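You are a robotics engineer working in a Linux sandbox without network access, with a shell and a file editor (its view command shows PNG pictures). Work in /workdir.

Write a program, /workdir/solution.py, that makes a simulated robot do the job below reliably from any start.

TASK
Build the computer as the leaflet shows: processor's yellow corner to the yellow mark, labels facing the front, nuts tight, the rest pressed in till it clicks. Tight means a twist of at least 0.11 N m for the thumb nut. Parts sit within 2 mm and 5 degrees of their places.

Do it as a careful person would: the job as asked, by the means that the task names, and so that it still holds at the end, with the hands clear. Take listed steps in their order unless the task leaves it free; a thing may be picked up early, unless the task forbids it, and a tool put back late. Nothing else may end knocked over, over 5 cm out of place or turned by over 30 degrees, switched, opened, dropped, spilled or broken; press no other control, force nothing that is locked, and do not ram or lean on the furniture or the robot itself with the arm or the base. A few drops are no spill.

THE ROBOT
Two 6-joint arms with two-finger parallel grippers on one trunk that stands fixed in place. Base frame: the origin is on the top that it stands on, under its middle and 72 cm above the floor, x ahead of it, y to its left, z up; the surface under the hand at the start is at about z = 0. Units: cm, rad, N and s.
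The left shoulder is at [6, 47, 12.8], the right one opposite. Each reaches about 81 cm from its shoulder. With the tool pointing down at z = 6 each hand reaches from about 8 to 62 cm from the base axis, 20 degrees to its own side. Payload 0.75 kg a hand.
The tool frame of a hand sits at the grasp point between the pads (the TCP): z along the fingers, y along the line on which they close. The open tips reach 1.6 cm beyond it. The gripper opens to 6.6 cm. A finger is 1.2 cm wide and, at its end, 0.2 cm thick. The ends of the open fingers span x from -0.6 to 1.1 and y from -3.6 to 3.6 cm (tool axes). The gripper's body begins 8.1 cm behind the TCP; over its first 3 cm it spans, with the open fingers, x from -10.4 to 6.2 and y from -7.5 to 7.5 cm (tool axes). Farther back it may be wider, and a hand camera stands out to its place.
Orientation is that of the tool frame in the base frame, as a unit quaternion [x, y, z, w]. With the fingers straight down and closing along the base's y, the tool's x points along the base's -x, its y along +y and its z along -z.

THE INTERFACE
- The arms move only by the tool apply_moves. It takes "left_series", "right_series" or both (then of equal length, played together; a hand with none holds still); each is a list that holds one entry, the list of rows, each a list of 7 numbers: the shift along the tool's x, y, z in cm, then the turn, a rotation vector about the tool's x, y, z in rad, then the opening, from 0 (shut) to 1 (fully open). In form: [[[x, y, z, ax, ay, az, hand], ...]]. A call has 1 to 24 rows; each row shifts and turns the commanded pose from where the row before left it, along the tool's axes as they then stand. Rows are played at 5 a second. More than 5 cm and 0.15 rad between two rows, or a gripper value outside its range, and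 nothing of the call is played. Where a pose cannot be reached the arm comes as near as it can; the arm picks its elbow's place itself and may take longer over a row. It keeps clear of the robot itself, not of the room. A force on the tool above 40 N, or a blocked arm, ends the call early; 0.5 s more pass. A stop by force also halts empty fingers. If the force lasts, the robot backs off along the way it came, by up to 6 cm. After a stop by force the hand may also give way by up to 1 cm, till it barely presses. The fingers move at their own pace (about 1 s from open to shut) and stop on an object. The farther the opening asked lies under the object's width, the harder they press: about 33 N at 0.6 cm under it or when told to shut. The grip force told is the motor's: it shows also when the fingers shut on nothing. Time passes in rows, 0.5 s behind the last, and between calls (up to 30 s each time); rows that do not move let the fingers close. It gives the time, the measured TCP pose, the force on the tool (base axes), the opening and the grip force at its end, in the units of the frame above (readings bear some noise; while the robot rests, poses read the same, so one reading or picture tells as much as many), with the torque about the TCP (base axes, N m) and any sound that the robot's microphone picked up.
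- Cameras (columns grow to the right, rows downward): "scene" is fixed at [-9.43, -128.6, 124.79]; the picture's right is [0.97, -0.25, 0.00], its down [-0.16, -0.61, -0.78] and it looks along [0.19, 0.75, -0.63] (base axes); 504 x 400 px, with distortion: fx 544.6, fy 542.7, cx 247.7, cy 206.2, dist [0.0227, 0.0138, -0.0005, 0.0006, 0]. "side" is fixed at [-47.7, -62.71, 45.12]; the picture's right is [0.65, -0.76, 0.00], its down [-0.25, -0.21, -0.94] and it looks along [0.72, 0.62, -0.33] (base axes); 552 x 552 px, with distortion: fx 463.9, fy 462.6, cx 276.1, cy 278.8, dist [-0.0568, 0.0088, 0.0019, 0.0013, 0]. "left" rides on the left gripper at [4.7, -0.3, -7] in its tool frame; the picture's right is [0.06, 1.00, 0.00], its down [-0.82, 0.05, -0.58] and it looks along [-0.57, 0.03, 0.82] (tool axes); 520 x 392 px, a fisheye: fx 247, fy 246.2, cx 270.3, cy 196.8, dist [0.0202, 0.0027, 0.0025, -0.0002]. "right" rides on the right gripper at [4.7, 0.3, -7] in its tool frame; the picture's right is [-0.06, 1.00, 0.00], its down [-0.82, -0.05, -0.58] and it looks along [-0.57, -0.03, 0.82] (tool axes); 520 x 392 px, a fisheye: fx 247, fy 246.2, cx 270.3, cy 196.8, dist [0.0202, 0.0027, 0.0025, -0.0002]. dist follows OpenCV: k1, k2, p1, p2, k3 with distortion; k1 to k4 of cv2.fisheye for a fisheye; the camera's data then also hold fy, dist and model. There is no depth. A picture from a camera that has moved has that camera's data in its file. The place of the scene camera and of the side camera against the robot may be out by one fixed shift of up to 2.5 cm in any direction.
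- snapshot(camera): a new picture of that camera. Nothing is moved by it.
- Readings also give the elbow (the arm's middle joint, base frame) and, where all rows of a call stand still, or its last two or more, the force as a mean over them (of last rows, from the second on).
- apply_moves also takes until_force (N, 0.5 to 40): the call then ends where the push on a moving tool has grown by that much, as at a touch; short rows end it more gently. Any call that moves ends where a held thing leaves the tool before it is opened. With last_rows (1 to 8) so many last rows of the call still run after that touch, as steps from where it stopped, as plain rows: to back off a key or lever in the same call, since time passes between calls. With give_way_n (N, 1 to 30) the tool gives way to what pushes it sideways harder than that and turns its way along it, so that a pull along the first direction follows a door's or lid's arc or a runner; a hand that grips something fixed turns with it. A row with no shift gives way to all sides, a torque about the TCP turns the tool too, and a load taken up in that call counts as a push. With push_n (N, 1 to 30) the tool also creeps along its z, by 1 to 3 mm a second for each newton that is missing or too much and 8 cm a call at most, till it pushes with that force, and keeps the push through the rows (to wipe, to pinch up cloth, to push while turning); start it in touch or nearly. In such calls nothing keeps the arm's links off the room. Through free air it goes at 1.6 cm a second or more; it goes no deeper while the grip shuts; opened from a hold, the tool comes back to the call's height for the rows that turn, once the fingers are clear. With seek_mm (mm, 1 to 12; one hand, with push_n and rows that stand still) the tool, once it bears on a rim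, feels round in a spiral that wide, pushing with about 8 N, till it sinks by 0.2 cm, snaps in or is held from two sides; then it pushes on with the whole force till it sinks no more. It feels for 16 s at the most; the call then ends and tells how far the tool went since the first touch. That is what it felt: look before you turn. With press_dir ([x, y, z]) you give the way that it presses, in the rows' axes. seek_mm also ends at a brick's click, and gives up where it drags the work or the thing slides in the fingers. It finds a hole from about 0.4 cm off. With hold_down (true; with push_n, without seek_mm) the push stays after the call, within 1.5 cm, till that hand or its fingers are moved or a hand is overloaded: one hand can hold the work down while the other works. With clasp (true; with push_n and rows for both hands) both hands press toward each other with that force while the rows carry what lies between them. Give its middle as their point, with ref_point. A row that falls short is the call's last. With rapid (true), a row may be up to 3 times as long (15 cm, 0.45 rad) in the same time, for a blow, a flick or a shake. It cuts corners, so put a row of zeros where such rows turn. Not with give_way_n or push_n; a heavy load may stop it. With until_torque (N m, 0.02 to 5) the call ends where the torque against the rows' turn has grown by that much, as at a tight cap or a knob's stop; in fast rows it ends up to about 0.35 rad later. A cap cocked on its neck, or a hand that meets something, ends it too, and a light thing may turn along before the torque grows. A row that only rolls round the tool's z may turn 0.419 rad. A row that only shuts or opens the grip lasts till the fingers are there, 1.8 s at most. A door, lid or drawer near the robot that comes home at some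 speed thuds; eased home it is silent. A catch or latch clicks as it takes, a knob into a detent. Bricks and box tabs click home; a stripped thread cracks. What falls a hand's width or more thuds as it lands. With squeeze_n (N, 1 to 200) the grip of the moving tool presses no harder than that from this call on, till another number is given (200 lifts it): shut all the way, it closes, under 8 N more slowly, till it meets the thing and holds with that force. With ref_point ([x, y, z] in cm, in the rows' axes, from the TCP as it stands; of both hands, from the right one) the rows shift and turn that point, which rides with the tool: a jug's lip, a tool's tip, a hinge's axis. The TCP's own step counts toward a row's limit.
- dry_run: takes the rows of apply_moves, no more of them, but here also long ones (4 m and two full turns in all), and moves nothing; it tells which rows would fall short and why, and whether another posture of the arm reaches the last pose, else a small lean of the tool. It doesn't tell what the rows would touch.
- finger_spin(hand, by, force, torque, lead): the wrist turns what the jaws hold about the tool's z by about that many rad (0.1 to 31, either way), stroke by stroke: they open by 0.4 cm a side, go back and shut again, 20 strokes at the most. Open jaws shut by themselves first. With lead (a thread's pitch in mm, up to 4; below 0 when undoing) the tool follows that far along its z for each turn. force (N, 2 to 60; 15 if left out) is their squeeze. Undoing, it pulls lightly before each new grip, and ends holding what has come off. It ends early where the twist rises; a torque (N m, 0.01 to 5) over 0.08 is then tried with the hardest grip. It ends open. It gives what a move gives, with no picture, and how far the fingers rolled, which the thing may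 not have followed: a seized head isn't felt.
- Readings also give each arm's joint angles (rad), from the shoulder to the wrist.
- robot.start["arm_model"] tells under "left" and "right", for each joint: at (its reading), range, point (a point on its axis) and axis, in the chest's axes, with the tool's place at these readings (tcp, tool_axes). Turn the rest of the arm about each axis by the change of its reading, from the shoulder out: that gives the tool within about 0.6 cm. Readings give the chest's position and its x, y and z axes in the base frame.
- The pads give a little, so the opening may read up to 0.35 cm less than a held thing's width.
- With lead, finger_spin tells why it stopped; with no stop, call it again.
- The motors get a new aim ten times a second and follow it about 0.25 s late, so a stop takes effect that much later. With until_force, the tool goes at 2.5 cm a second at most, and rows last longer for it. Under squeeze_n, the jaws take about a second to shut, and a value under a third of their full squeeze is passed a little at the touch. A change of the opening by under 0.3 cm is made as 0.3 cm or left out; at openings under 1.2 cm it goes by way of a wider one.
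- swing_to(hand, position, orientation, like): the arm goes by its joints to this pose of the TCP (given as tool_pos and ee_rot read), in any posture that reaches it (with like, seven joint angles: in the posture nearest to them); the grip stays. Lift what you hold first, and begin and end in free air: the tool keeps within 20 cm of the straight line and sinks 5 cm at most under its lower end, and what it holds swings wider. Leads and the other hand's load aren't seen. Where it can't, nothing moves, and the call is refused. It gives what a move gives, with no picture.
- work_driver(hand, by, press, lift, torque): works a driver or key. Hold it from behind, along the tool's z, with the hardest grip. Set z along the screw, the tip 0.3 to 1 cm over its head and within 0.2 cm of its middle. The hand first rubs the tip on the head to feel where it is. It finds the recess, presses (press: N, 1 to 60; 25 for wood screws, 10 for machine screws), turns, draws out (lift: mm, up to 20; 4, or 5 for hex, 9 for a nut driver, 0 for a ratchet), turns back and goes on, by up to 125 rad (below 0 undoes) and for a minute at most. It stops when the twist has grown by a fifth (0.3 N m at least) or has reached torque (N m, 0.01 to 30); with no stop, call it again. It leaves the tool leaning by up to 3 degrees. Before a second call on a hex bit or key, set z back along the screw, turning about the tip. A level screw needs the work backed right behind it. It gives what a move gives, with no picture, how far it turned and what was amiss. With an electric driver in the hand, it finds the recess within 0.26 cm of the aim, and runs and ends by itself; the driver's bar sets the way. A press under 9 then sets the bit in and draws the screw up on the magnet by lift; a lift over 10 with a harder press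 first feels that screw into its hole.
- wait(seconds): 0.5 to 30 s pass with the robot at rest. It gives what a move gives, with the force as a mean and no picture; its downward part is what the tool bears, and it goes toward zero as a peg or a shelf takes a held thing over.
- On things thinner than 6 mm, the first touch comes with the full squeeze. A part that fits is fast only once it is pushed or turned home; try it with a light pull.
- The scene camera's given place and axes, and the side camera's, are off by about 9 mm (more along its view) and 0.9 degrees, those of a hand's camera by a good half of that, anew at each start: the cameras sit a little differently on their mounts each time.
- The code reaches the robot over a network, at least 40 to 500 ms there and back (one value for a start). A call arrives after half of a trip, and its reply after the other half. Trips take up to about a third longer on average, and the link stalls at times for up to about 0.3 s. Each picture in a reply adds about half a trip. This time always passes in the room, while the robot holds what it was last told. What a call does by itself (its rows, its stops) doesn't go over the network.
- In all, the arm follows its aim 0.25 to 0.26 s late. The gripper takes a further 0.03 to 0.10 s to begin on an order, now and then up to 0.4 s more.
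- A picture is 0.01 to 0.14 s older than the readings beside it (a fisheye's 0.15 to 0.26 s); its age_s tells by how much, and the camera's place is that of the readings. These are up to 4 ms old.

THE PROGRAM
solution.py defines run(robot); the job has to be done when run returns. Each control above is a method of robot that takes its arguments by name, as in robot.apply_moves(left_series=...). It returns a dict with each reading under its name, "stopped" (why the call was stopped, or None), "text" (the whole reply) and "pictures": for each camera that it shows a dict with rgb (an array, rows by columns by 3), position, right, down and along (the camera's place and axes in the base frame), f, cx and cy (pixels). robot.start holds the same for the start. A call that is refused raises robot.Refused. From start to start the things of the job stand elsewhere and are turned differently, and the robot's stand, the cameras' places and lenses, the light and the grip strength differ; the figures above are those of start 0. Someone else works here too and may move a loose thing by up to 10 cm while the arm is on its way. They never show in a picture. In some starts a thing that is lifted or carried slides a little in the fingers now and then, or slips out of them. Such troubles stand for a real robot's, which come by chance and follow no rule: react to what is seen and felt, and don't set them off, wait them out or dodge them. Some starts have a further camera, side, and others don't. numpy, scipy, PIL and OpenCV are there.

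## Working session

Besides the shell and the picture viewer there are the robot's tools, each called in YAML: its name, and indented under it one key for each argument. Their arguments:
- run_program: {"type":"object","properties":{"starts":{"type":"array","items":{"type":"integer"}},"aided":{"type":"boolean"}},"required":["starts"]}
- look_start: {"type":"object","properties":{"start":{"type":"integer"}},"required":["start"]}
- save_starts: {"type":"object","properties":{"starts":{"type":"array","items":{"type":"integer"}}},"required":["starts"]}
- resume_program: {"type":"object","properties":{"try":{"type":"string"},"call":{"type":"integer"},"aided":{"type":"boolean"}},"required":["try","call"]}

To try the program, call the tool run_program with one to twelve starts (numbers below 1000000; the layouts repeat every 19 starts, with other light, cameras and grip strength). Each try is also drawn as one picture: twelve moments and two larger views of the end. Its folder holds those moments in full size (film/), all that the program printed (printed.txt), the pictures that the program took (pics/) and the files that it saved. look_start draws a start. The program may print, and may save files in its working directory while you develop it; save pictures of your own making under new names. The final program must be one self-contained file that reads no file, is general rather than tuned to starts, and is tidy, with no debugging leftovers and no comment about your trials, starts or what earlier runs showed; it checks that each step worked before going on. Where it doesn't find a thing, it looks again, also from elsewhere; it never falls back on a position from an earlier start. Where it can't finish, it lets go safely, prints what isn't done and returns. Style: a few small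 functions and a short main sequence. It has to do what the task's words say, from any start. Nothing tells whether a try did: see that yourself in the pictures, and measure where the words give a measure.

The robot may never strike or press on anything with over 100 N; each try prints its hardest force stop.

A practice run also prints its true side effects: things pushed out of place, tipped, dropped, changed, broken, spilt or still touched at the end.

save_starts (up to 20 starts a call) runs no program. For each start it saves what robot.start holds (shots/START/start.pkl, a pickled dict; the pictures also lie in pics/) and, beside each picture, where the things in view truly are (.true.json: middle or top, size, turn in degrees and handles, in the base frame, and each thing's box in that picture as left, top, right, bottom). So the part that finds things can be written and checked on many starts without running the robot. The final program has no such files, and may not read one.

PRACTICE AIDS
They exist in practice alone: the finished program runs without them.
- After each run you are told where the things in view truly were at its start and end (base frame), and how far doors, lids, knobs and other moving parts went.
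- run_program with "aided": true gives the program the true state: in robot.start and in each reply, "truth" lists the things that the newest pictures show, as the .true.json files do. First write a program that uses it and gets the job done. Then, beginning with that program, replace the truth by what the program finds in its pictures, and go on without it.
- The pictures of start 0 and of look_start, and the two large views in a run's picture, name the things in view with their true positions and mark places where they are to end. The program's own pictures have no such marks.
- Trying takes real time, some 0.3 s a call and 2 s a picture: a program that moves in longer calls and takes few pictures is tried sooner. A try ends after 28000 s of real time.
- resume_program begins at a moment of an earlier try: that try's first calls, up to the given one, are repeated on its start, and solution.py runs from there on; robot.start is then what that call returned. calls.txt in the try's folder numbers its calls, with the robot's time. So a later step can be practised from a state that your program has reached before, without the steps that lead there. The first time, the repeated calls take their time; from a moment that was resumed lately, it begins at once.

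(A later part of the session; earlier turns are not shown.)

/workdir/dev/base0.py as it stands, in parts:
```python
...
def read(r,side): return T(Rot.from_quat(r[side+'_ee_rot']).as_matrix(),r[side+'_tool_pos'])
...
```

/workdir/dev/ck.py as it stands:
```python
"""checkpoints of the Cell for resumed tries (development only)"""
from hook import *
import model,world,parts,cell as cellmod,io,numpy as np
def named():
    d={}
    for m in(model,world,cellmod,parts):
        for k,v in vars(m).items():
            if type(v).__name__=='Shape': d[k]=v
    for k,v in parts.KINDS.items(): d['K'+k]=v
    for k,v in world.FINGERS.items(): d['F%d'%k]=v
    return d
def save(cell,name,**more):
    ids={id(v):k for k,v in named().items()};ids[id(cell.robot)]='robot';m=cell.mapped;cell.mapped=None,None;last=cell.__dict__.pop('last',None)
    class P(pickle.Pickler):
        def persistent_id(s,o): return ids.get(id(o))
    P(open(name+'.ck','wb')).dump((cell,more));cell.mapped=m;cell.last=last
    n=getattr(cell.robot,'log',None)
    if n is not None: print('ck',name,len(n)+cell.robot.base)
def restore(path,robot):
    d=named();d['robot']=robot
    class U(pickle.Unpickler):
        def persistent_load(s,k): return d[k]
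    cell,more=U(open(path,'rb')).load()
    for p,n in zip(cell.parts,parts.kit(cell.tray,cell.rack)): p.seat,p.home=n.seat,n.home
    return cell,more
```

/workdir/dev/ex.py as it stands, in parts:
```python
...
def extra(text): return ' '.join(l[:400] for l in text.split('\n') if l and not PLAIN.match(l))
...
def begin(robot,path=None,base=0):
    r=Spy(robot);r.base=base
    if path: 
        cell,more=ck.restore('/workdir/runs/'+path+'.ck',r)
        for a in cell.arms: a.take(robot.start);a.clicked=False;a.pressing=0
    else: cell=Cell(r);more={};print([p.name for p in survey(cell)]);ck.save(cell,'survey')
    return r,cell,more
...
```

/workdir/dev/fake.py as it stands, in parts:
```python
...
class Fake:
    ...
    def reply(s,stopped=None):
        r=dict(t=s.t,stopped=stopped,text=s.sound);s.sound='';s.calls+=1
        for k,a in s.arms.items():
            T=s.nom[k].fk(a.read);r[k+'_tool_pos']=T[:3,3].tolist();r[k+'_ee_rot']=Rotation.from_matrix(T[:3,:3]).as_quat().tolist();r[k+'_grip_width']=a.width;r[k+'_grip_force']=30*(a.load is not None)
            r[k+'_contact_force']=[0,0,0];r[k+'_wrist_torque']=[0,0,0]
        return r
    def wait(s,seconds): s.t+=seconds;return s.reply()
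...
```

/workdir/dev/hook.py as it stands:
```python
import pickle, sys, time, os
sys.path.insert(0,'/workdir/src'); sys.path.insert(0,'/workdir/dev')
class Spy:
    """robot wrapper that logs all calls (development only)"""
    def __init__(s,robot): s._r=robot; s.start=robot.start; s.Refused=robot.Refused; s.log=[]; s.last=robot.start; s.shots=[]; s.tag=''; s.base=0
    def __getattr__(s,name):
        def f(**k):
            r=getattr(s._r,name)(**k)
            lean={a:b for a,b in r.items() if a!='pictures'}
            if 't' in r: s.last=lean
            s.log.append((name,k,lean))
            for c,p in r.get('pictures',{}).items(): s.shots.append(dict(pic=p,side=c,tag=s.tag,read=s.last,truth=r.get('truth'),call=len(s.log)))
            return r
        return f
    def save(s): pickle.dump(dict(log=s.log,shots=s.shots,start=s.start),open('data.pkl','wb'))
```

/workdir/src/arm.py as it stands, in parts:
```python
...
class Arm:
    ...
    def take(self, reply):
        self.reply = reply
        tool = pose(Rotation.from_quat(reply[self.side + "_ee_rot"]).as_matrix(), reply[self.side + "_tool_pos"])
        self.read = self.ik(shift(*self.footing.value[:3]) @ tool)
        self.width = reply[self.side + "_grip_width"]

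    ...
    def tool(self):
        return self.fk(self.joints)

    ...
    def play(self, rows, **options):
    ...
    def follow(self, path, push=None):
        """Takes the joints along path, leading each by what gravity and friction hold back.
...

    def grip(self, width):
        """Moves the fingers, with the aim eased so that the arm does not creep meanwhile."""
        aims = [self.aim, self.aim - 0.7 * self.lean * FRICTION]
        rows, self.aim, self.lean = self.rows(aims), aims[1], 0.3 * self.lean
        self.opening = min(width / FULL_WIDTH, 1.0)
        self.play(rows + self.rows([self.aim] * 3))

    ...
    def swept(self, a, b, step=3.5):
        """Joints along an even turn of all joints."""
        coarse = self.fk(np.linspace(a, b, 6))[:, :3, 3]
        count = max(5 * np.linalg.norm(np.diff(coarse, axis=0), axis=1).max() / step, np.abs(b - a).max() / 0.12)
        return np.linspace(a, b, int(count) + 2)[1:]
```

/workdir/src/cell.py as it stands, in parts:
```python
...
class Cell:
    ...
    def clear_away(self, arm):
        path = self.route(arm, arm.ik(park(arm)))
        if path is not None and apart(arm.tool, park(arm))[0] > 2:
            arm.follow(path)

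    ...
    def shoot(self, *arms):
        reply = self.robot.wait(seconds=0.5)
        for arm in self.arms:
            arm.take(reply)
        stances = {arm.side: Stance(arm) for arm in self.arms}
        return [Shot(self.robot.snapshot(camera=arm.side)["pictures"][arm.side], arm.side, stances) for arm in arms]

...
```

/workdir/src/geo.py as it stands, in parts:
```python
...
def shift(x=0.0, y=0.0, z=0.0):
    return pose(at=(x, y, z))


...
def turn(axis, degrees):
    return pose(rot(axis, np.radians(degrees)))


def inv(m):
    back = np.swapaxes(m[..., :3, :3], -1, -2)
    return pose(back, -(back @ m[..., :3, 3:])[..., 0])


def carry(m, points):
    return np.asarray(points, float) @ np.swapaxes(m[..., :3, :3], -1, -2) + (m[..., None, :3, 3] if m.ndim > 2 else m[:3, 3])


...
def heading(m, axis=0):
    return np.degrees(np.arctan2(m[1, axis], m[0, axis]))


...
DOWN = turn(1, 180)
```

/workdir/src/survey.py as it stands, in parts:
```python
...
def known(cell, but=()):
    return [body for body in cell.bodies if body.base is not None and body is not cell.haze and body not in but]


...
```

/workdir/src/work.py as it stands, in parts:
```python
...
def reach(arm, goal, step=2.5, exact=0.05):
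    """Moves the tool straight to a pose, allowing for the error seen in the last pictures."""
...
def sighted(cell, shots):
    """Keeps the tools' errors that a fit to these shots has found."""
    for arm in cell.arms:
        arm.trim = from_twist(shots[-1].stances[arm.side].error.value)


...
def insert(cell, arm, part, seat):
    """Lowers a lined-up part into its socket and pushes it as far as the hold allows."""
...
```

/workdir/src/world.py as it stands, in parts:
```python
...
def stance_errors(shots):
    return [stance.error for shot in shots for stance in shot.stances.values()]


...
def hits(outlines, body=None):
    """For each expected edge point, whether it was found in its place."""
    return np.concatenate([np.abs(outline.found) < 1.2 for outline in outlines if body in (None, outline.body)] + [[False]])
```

```bash
cd /workdir; cat > solution.py <<'E'
import sys; sys.path.insert(0,'/workdir/dev')
from ex import *
def run(robot):
    r,cell,more=begin(robot,'020_start14/in4',419)
    arm=cell.arms[0];cell.clear_away(cell.arms[1])
    def spin(by,**k):
        t=arm.reply['t'];T=arm.tool;q=arm.read[5];a=r.finger_spin(hand=arm.side,by=by,**k);arm.take(a)
        print(by,k,'j6',round(q,2),round(arm.read[5],2),'t',round(a['t']-t),'moved',(arm.tool-T)[:3,3],a['fingers rolled'],a['strokes'],arm.width,a['stopped']);arm.aim=arm.read;arm.opening=arm.width/6.6
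    for at,j6,by,k in(((28,20,20),0,1,{}),((28,20,20),0,7,{}),((28,20,20),-2.5,7,{}),((28,20,20),1,7,dict(lead=1.,torque=.15)),((38.3,0,13),-2.5,7,{}),((38.3,0,13),.9,7,dict(lead=1.,torque=.15))):
        q=arm.ik(shift(*at)@DOWN);q[5]=j6;arm.follow(arm.swept(arm.joints,q));arm.follow([q]);arm.grip(2);spin(by,**k)
E
```

```text
(no output)
```

resume_program:
  try: "020_start14"
  call: 419

```text
start 14: the program ran to its end; ended at 823 s after 29 calls; force stops 0; side effects: none; picture: runs/022_start14/film.png
truly, at the start (base frame, cm): processor middle [23.1, -21.8, 1.5], turned -1.0 degrees; heat sink middle [53.3, -38.7, 1.7], turned 47.0 degrees; thumb nut middle [28.7, -17.2, 1.5], turned 155.0 degrees; thumb nut middle [29.3, -22.3, 2.6], turned -81.0 degrees; thumb nut middle [29.8, -25.8, 2.6], turned -81.0 degrees; thumb nut middle [30.4, -29.2, 2.6], turned -81.0 degrees; cooling fan middle [25.5, -36.6, 1.4], turned -22.0 degrees; memory stick middle [30.1, 35.5, 2.3], turned 25.0 degrees; memory stick middle [32.0, 31.4, 2.3], turned 25.0 degrees; graphics card middle [25.9, 44.7, 4.1], turned -65.0 degrees; network card middle [28.5, 40.5, 3.7], turned -65.0 degrees; disk drive middle [34.9, -32.6, 5.6], turned -81.0 degrees; disk drive middle [39.5, -31.8, 5.6], turned -81.0 degrees; coin cell middle [23.8, -26.5, 1.5], turned -81.0 degrees; beeper middle [16.3, -2.4, 0.6], turned 178.0 degrees; mainboard frame middle [33.8, 4.0, 2.5], turned -90.0 degrees
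truly, at the end (base frame, cm): heat sink middle [35.7, 4.8, 4.4], turned 90.0 degrees; thumb nut middle [28.6, -17.3, 1.5], turned -116.0 degrees; thumb nut middle [29.3, -22.3, 2.6], turned -81.0 degrees; thumb nut middle [29.8, -25.7, 2.6], turned -81.0 degrees; thumb nut middle [38.6, -0.1, 5.8], turned -68.0 degrees; cooling fan middle [25.6, -36.5, 1.4], turned -22.0 degrees; memory stick middle [30.1, 35.5, 2.3], turned 25.0 degrees; memory stick middle [32.0, 31.4, 2.3], turned 25.0 degrees; graphics card middle [25.9, 44.7, 4.1], turned -65.0 degrees; network card middle [28.5, 40.5, 3.7], turned -65.0 degrees; disk drive middle [35.0, -32.5, 5.6], turned -81.0 degrees; disk drive middle [39.5, -31.8, 5.6], turned -81.0 degrees; coin cell middle [29.0, 18.3, 2.2], turned -85.0 degrees; beeper middle [25.8, 13.7, 2.6], turned -121.0 degrees; mainboard frame middle [33.8, 3.9, 2.5], turned -90.0 degrees; leaflet middle [58.6, 11.8, 13.3], turned -96.0 degrees
1 {} j6 0.01 0.01 t 3 moved [ 0.   -0.    0.01] 0.0 0 0.0 the jaws are shut, and hold nothing
7 {} j6 0.02 0.02 t 3 moved [ 0.   -0.    0.02] 0.0 0 0.0 the jaws are shut, and hold nothing
7 {} j6 -2.49 -2.49 t 3 moved [-0.01 -0.    0.  ] 0.0 0 0.03 the jaws are shut, and hold nothing
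7 {'lead': 1.0, 'torque': 0.15} j6 1.02 1.02 t 3 moved [ 0.01 -0.02  0.04] 0.0 0 0.09 the jaws are shut, and hold nothing
7 {} j6 -2.49 -2.49 t 3 moved [-0.05 -0.01  0.19] 0.0 0 0.03 the jaws are shut, and hold nothing
7 {'lead': 1.0, 'torque': 0.15} j6 0.91 0.91 t 3 moved [ 0.02 -0.03 -0.88] 0.0 0 0.0 the jaws are shut, and hold nothing
```

```bash
cd /workdir; cat > solution.py <<'E'
import sys; sys.path.insert(0,'/workdir/dev')
from ex import *
def run(robot):
    r,cell,more=begin(robot,'021_start14/spin',433)
    arm=cell.arms[0];p=cell.parts[4]
    def spin(by,**k):
        t=arm.reply['t'];T=arm.tool;q=arm.read[5];a=r.finger_spin(hand=arm.side,by=by,**k);arm.take(a)
        print(by,k,'j6',round(q,2),round(arm.read[5],2),'t',round(a['t']-t),'moved',(arm.tool-T)[:3,3],a['fingers rolled'],a['strokes'],arm.width,a['stopped']);arm.aim=arm.read;arm.opening=arm.width/6.6
    def look():
        arm.grip(3.4);shots=cell.shoot(arm);p.put(p.at,.2,.2,.3,.02,.02,.02,pivot=carry(p.at,p.shape.middle));o=fit(shots,known(cell),[p,cell.board],[p.error,*stance_errors(shots)]);print('   nut',hits(o,p).mean().round(2),(inv(cell.board.at@p.seat)@p.at)[:3,3],'tcp',(inv(cell.board.at@p.seat)@arm.tool)[:3,3])
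    try:
        q=arm.joints;look();q0=q.copy();q[5]=-2.5;arm.follow(arm.swept(arm.joints,q));arm.follow([q]);look()
        spin(4,force=15);look()
        spin(8,force=15);look()
    finally: r.save()
E
```

```text
(no output)
```

resume_program:
  try: "021_start14"
  call: 433

```text
start 14: the program ran to its end; ended at 829 s after 17 calls; force stops 0; side effects: none; picture: runs/023_start14/film.png
truly, at the start (base frame, cm): processor middle [23.1, -21.8, 1.5], turned -1.0 degrees; heat sink middle [53.3, -38.7, 1.7], turned 47.0 degrees; thumb nut middle [28.7, -17.2, 1.5], turned 155.0 degrees; thumb nut middle [29.3, -22.3, 2.6], turned -81.0 degrees; thumb nut middle [29.8, -25.8, 2.6], turned -81.0 degrees; thumb nut middle [30.4, -29.2, 2.6], turned -81.0 degrees; cooling fan middle [25.5, -36.6, 1.4], turned -22.0 degrees; memory stick middle [30.1, 35.5, 2.3], turned 25.0 degrees; memory stick middle [32.0, 31.4, 2.3], turned 25.0 degrees; graphics card middle [25.9, 44.7, 4.1], turned -65.0 degrees; network card middle [28.5, 40.5, 3.7], turned -65.0 degrees; disk drive middle [34.9, -32.6, 5.6], turned -81.0 degrees; disk drive middle [39.5, -31.8, 5.6], turned -81.0 degrees; coin cell middle [23.8, -26.5, 1.5], turned -81.0 degrees; beeper middle [16.3, -2.4, 0.6], turned 178.0 degrees; mainboard frame middle [33.8, 4.0, 2.5], turned -90.0 degrees
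truly, at the end (base frame, cm): heat sink middle [35.7, 4.8, 4.4], turned 90.0 degrees; thumb nut middle [28.6, -17.3, 1.5], turned -116.0 degrees; thumb nut middle [29.3, -22.3, 2.6], turned -81.0 degrees; thumb nut middle [29.8, -25.7, 2.6], turned -81.0 degrees; thumb nut middle [38.6, -0.1, 5.8], turned 5.0 degrees; cooling fan middle [25.6, -36.5, 1.4], turned -22.0 degrees; memory stick middle [30.1, 35.5, 2.3], turned 25.0 degrees; memory stick middle [32.0, 31.4, 2.3], turned 25.0 degrees; graphics card middle [25.9, 44.7, 4.1], turned -65.0 degrees; network card middle [28.5, 40.5, 3.7], turned -65.0 degrees; disk drive middle [35.0, -32.5, 5.6], turned -81.0 degrees; disk drive middle [39.5, -31.8, 5.6], turned -81.0 degrees; coin cell middle [29.0, 18.3, 2.2], turned -85.0 degrees; beeper middle [25.8, 13.7, 2.6], turned -121.0 degrees; mainboard frame middle [33.8, 3.9, 2.5], turned -90.0 degrees; leaflet middle [58.6, 11.8, 13.3], turned -96.0 degrees
   nut 0.92 [0.09 0.02 0.44] tcp [-0.01  0.1   5.14]
   nut 0.5 [0.1  0.04 0.49] tcp [ 0.07 -0.1   4.81]
4 {'force': 15} j6 -2.49 1.51 t 10 moved [ 0.18  0.21 -0.26] 3.997 2 2.79 None
   nut 0.58 [0.1  0.04 0.45] tcp [0.35 0.04 5.46]
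8 {'force': 15} j6 1.52 3.06 t 28 moved [-0.27  0.02  0.22] 1.1 4 1.68 the arm has no room for the strokes
   nut 0.58 [0.11 0.05 0.45] tcp [-0.02 -0.    6.1 ]
```

```bash
cd /workdir
python - <<'E'
s=open('src/arm.py').read()
s=s.replace('''    def grip(self, width):''','''    def roll(self, angle, step=0.4, **options):
        """Turns the last joint alone to an angle; tells whether it got there."""
        count = int(abs(angle - self.aim[5]) / step) + 1
        row, self.aim = [0.0] * 5 + [float(angle - self.aim[5]) / count, float(self.opening)], np.r_[self.aim[:5], angle]
        return self.play([row] * count, **options)

    def grip(self, width):''')
open('src/arm.py','w').write(s)
E
cat > solution.py <<'E'
import sys; sys.path.insert(0,'/workdir/dev')
from ex import *
def run(robot):
    r,cell,more=begin(robot,'021_start14/spin',433)
    arm=cell.arms[0];p=cell.parts[4];seat=cell.board.at@p.seat
    def look():
        shots=cell.shoot(arm);p.put(p.at,.2,.2,.3,.02,.02,.02,pivot=carry(p.at,p.shape.middle));o=fit(shots,known(cell),[p,cell.board],[p.error,*stance_errors(shots)]);sighted(cell,shots);return f"nut {hits(o,p).mean():.2f} {(inv(seat)@p.at)[:3,3]}"
    try:
        for n in range(9):
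            arm.grip(3.2);arm.roll(-2.6);out=look();T=arm.tool@arm.trim;yaw=heading(T@DOWN)
            reach(arm,shift(z=(inv(seat)@p.at)[2,3]+4.6)@seat@turn(2,yaw-heading(seat))@DOWN,1,.06);arm.grip(0);w=arm.width;arm.follow([arm.joints],-3*Z);T=arm.tool
            ok=arm.roll(2.6,until_torque=.16);print(n,out,'w',w,arm.width,'j6',arm.read[5].round(2),(arm.tool-T)[:3,3],arm.reply['left_wrist_torque'][2],np.round(arm.reply['left_contact_force']),extra(arm.reply['text']))
            if not ok:
                print(r.wait(seconds=1)['left_wrist_torque']);arm.follow([arm.joints],0*Z);ck.save(cell,'stop');break
        arm.grip(3.2);print(look())
    finally: r.save()
E
```

```text
(no output)
```

resume_program:
  try: "021_start14"
  call: 433

```text
start 14: the program ran to its end; ended at 913 s after 90 calls; force stops 0; side effects: none; picture: runs/024_start14/film.png
truly, at the start (base frame, cm): processor middle [23.1, -21.8, 1.5], turned -1.0 degrees; heat sink middle [53.3, -38.7, 1.7], turned 47.0 degrees; thumb nut middle [28.7, -17.2, 1.5], turned 155.0 degrees; thumb nut middle [29.3, -22.3, 2.6], turned -81.0 degrees; thumb nut middle [29.8, -25.8, 2.6], turned -81.0 degrees; thumb nut middle [30.4, -29.2, 2.6], turned -81.0 degrees; cooling fan middle [25.5, -36.6, 1.4], turned -22.0 degrees; memory stick middle [30.1, 35.5, 2.3], turned 25.0 degrees; memory stick middle [32.0, 31.4, 2.3], turned 25.0 degrees; graphics card middle [25.9, 44.7, 4.1], turned -65.0 degrees; network card middle [28.5, 40.5, 3.7], turned -65.0 degrees; disk drive middle [34.9, -32.6, 5.6], turned -81.0 degrees; disk drive middle [39.5, -31.8, 5.6], turned -81.0 degrees; coin cell middle [23.8, -26.5, 1.5], turned -81.0 degrees; beeper middle [16.3, -2.4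, 0.6], turned 178.0 degrees; mainboard frame middle [33.8, 4.0, 2.5], turned -90.0 degrees
truly, at the end (base frame, cm): heat sink middle [35.6, 5.2, 4.4], turned 91.0 degrees; thumb nut middle [28.6, -17.3, 1.5], turned -116.0 degrees; thumb nut middle [29.3, -22.3, 2.6], turned -81.0 degrees; thumb nut middle [29.8, -25.7, 2.6], turned -81.0 degrees; thumb nut middle [38.6, 0.5, 5.3], turned -151.0 degrees; cooling fan middle [25.6, -36.5, 1.4], turned -22.0 degrees; memory stick middle [30.1, 35.5, 2.3], turned 25.0 degrees; memory stick middle [32.0, 31.4, 2.3], turned 25.0 degrees; graphics card middle [25.9, 44.7, 4.1], turned -65.0 degrees; network card middle [28.5, 40.5, 3.7], turned -65.0 degrees; disk drive middle [35.0, -32.5, 5.6], turned -81.0 degrees; disk drive middle [39.5, -31.8, 5.6], turned -81.0 degrees; coin cell middle [28.8, 18.6, 2.2], turned -84.0 degrees; beeper middle [25.6, 14.0, 2.6], turned -121.0 degrees; mainboard frame middle [33.8, 4.4, 2.5], turned -89.0 degrees; leaflet middle [58.6, 11.8, 13.3], turned -96.0 degrees
0 nut 0.85 [0.14 0.01 0.44] w 1.65 1.65 j6 2.59 [-0.02  0.04 -0.17] 0.04 [-6.  7. -0.] 
1 nut 0.33 [0.13 0.02 0.46] w 1.65 1.65 j6 2.59 [ 0.11  0.12 -0.07] 0.02 [-8. 11. -4.] 
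2 nut 0.89 [ 0.14 -0.    0.41] w 1.65 1.65 j6 2.59 [-0.1  -0.06 -0.04] 0.0 [ 10. -15.  10.] 
3 nut 0.19 [0.13 0.03 0.47] w 1.65 1.65 j6 2.59 [ 0.06  0.03 -0.09] 0.06 [0. 0. 2.] 
4 nut 0.56 [ 0.13 -0.03  0.36] w 1.65 1.65 j6 2.59 [-0.06 -0.04 -0.05] 0.02 [-6.  8. -0.] 
5 nut 0.78 [ 0.14 -0.07  0.29] w 1.65 1.65 j6 2.6 [-0.02 -0.02 -0.06] 0.03 [ 4. -4.  0.] 
6 nut 0.67 [ 0.14 -0.09  0.26] w 1.62 1.62 j6 2.59 [ 0.03  0.08 -0.09] 0.0 [-4.  6.  1.] 
7 nut 0.44 [ 0.16 -0.12  0.22] w 1.65 1.65 j6 0.79 [ 0.    0.23 -0.  ] -0.06 [-11.  15.  -1.] stopped in row 10 (left hand): the torque grew by the amount asked; the commanded pose is now the measured one
[0.34, 0.04, -0.03]
ck stop 520
nut 0.25 [ 0.23 -0.05  0.14]
```

```bash
cd /workdir; cat > solution.py <<'E'
import sys; sys.path.insert(0,'/workdir/dev')
from ex import *
def run(robot):
    r,cell,more=begin(robot,'024_start14/stop',520)
    arm=cell.arms[0];p=cell.parts[4]
    try:
        a0=arm.aim[5];q0=arm.read[5];out=''
        for d in (0,.01,.02,.03,.05,.08,.12,.2,.3,.5,.8,1.2):
            arm.roll(a0+d,.05);w=r.wait(seconds=.5);out+=f"{d}: {arm.read[5]-q0:.3f} T{w['left_wrist_torque'][2]} {extra(arm.reply['text'])}| "
        print(out,arm.reply['left_grip_force'])
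        arm.grip(3.2)
    finally: r.save()
E
```

```text
(no output)
```

resume_program:
  try: "024_start14"
  call: 520

```text
start 14: the program ran to its end; ended at 942 s after 25 calls; force stops 0; side effects: none; picture: runs/025_start14/film.png
truly, at the start (base frame, cm): processor middle [23.1, -21.8, 1.5], turned -1.0 degrees; heat sink middle [53.3, -38.7, 1.7], turned 47.0 degrees; thumb nut middle [28.7, -17.2, 1.5], turned 155.0 degrees; thumb nut middle [29.3, -22.3, 2.6], turned -81.0 degrees; thumb nut middle [29.8, -25.8, 2.6], turned -81.0 degrees; thumb nut middle [30.4, -29.2, 2.6], turned -81.0 degrees; cooling fan middle [25.5, -36.6, 1.4], turned -22.0 degrees; memory stick middle [30.1, 35.5, 2.3], turned 25.0 degrees; memory stick middle [32.0, 31.4, 2.3], turned 25.0 degrees; graphics card middle [25.9, 44.7, 4.1], turned -65.0 degrees; network card middle [28.5, 40.5, 3.7], turned -65.0 degrees; disk drive middle [34.9, -32.6, 5.6], turned -81.0 degrees; disk drive middle [39.5, -31.8, 5.6], turned -81.0 degrees; coin cell middle [23.8, -26.5, 1.5], turned -81.0 degrees; beeper middle [16.3, -2.4, 0.6], turned 178.0 degrees; mainboard frame middle [33.8, 4.0, 2.5], turned -90.0 degrees
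truly, at the end (base frame, cm): heat sink middle [35.5, 5.2, 4.4], turned 90.0 degrees; thumb nut middle [28.6, -17.3, 1.5], turned -116.0 degrees; thumb nut middle [29.3, -22.3, 2.6], turned -81.0 degrees; thumb nut middle [29.8, -25.7, 2.6], turned -81.0 degrees; thumb nut middle [38.4, 0.4, 5.3], turned -154.0 degrees; cooling fan middle [25.6, -36.5, 1.4], turned -22.0 degrees; memory stick middle [30.1, 35.5, 2.3], turned 25.0 degrees; memory stick middle [32.0, 31.4, 2.3], turned 25.0 degrees; graphics card middle [25.9, 44.7, 4.1], turned -65.0 degrees; network card middle [28.5, 40.5, 3.7], turned -65.0 degrees; disk drive middle [35.0, -32.5, 5.6], turned -81.0 degrees; disk drive middle [39.5, -31.8, 5.6], turned -81.0 degrees; coin cell middle [28.8, 18.6, 2.2], turned -85.0 degrees; beeper middle [25.6, 14.0, 2.6], turned -121.0 degrees; mainboard frame middle [33.6, 4.3, 2.5], turned -90.0 degrees; leaflet middle [58.6, 11.8, 13.3], turned -96.0 degrees
0: 0.000 T0.06 | 0.01: 0.001 T0.09 | 0.02: 0.004 T0.13 | 0.03: 0.011 T0.17 | 0.05: 0.029 T0.14 | 0.08: 0.061 T0.18 | 0.12: 0.102 T0.22 | 0.2: 0.185 T0.06 | 0.3: 0.281 T0.1 | 0.5: 0.491 T0.05 | 0.8: 0.644 T-0.01 stopped in row 4 (left hand): the held thing left the tool; the commanded pose is now the measured one| 1.2: 1.204 T0.0 |  24.1
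```

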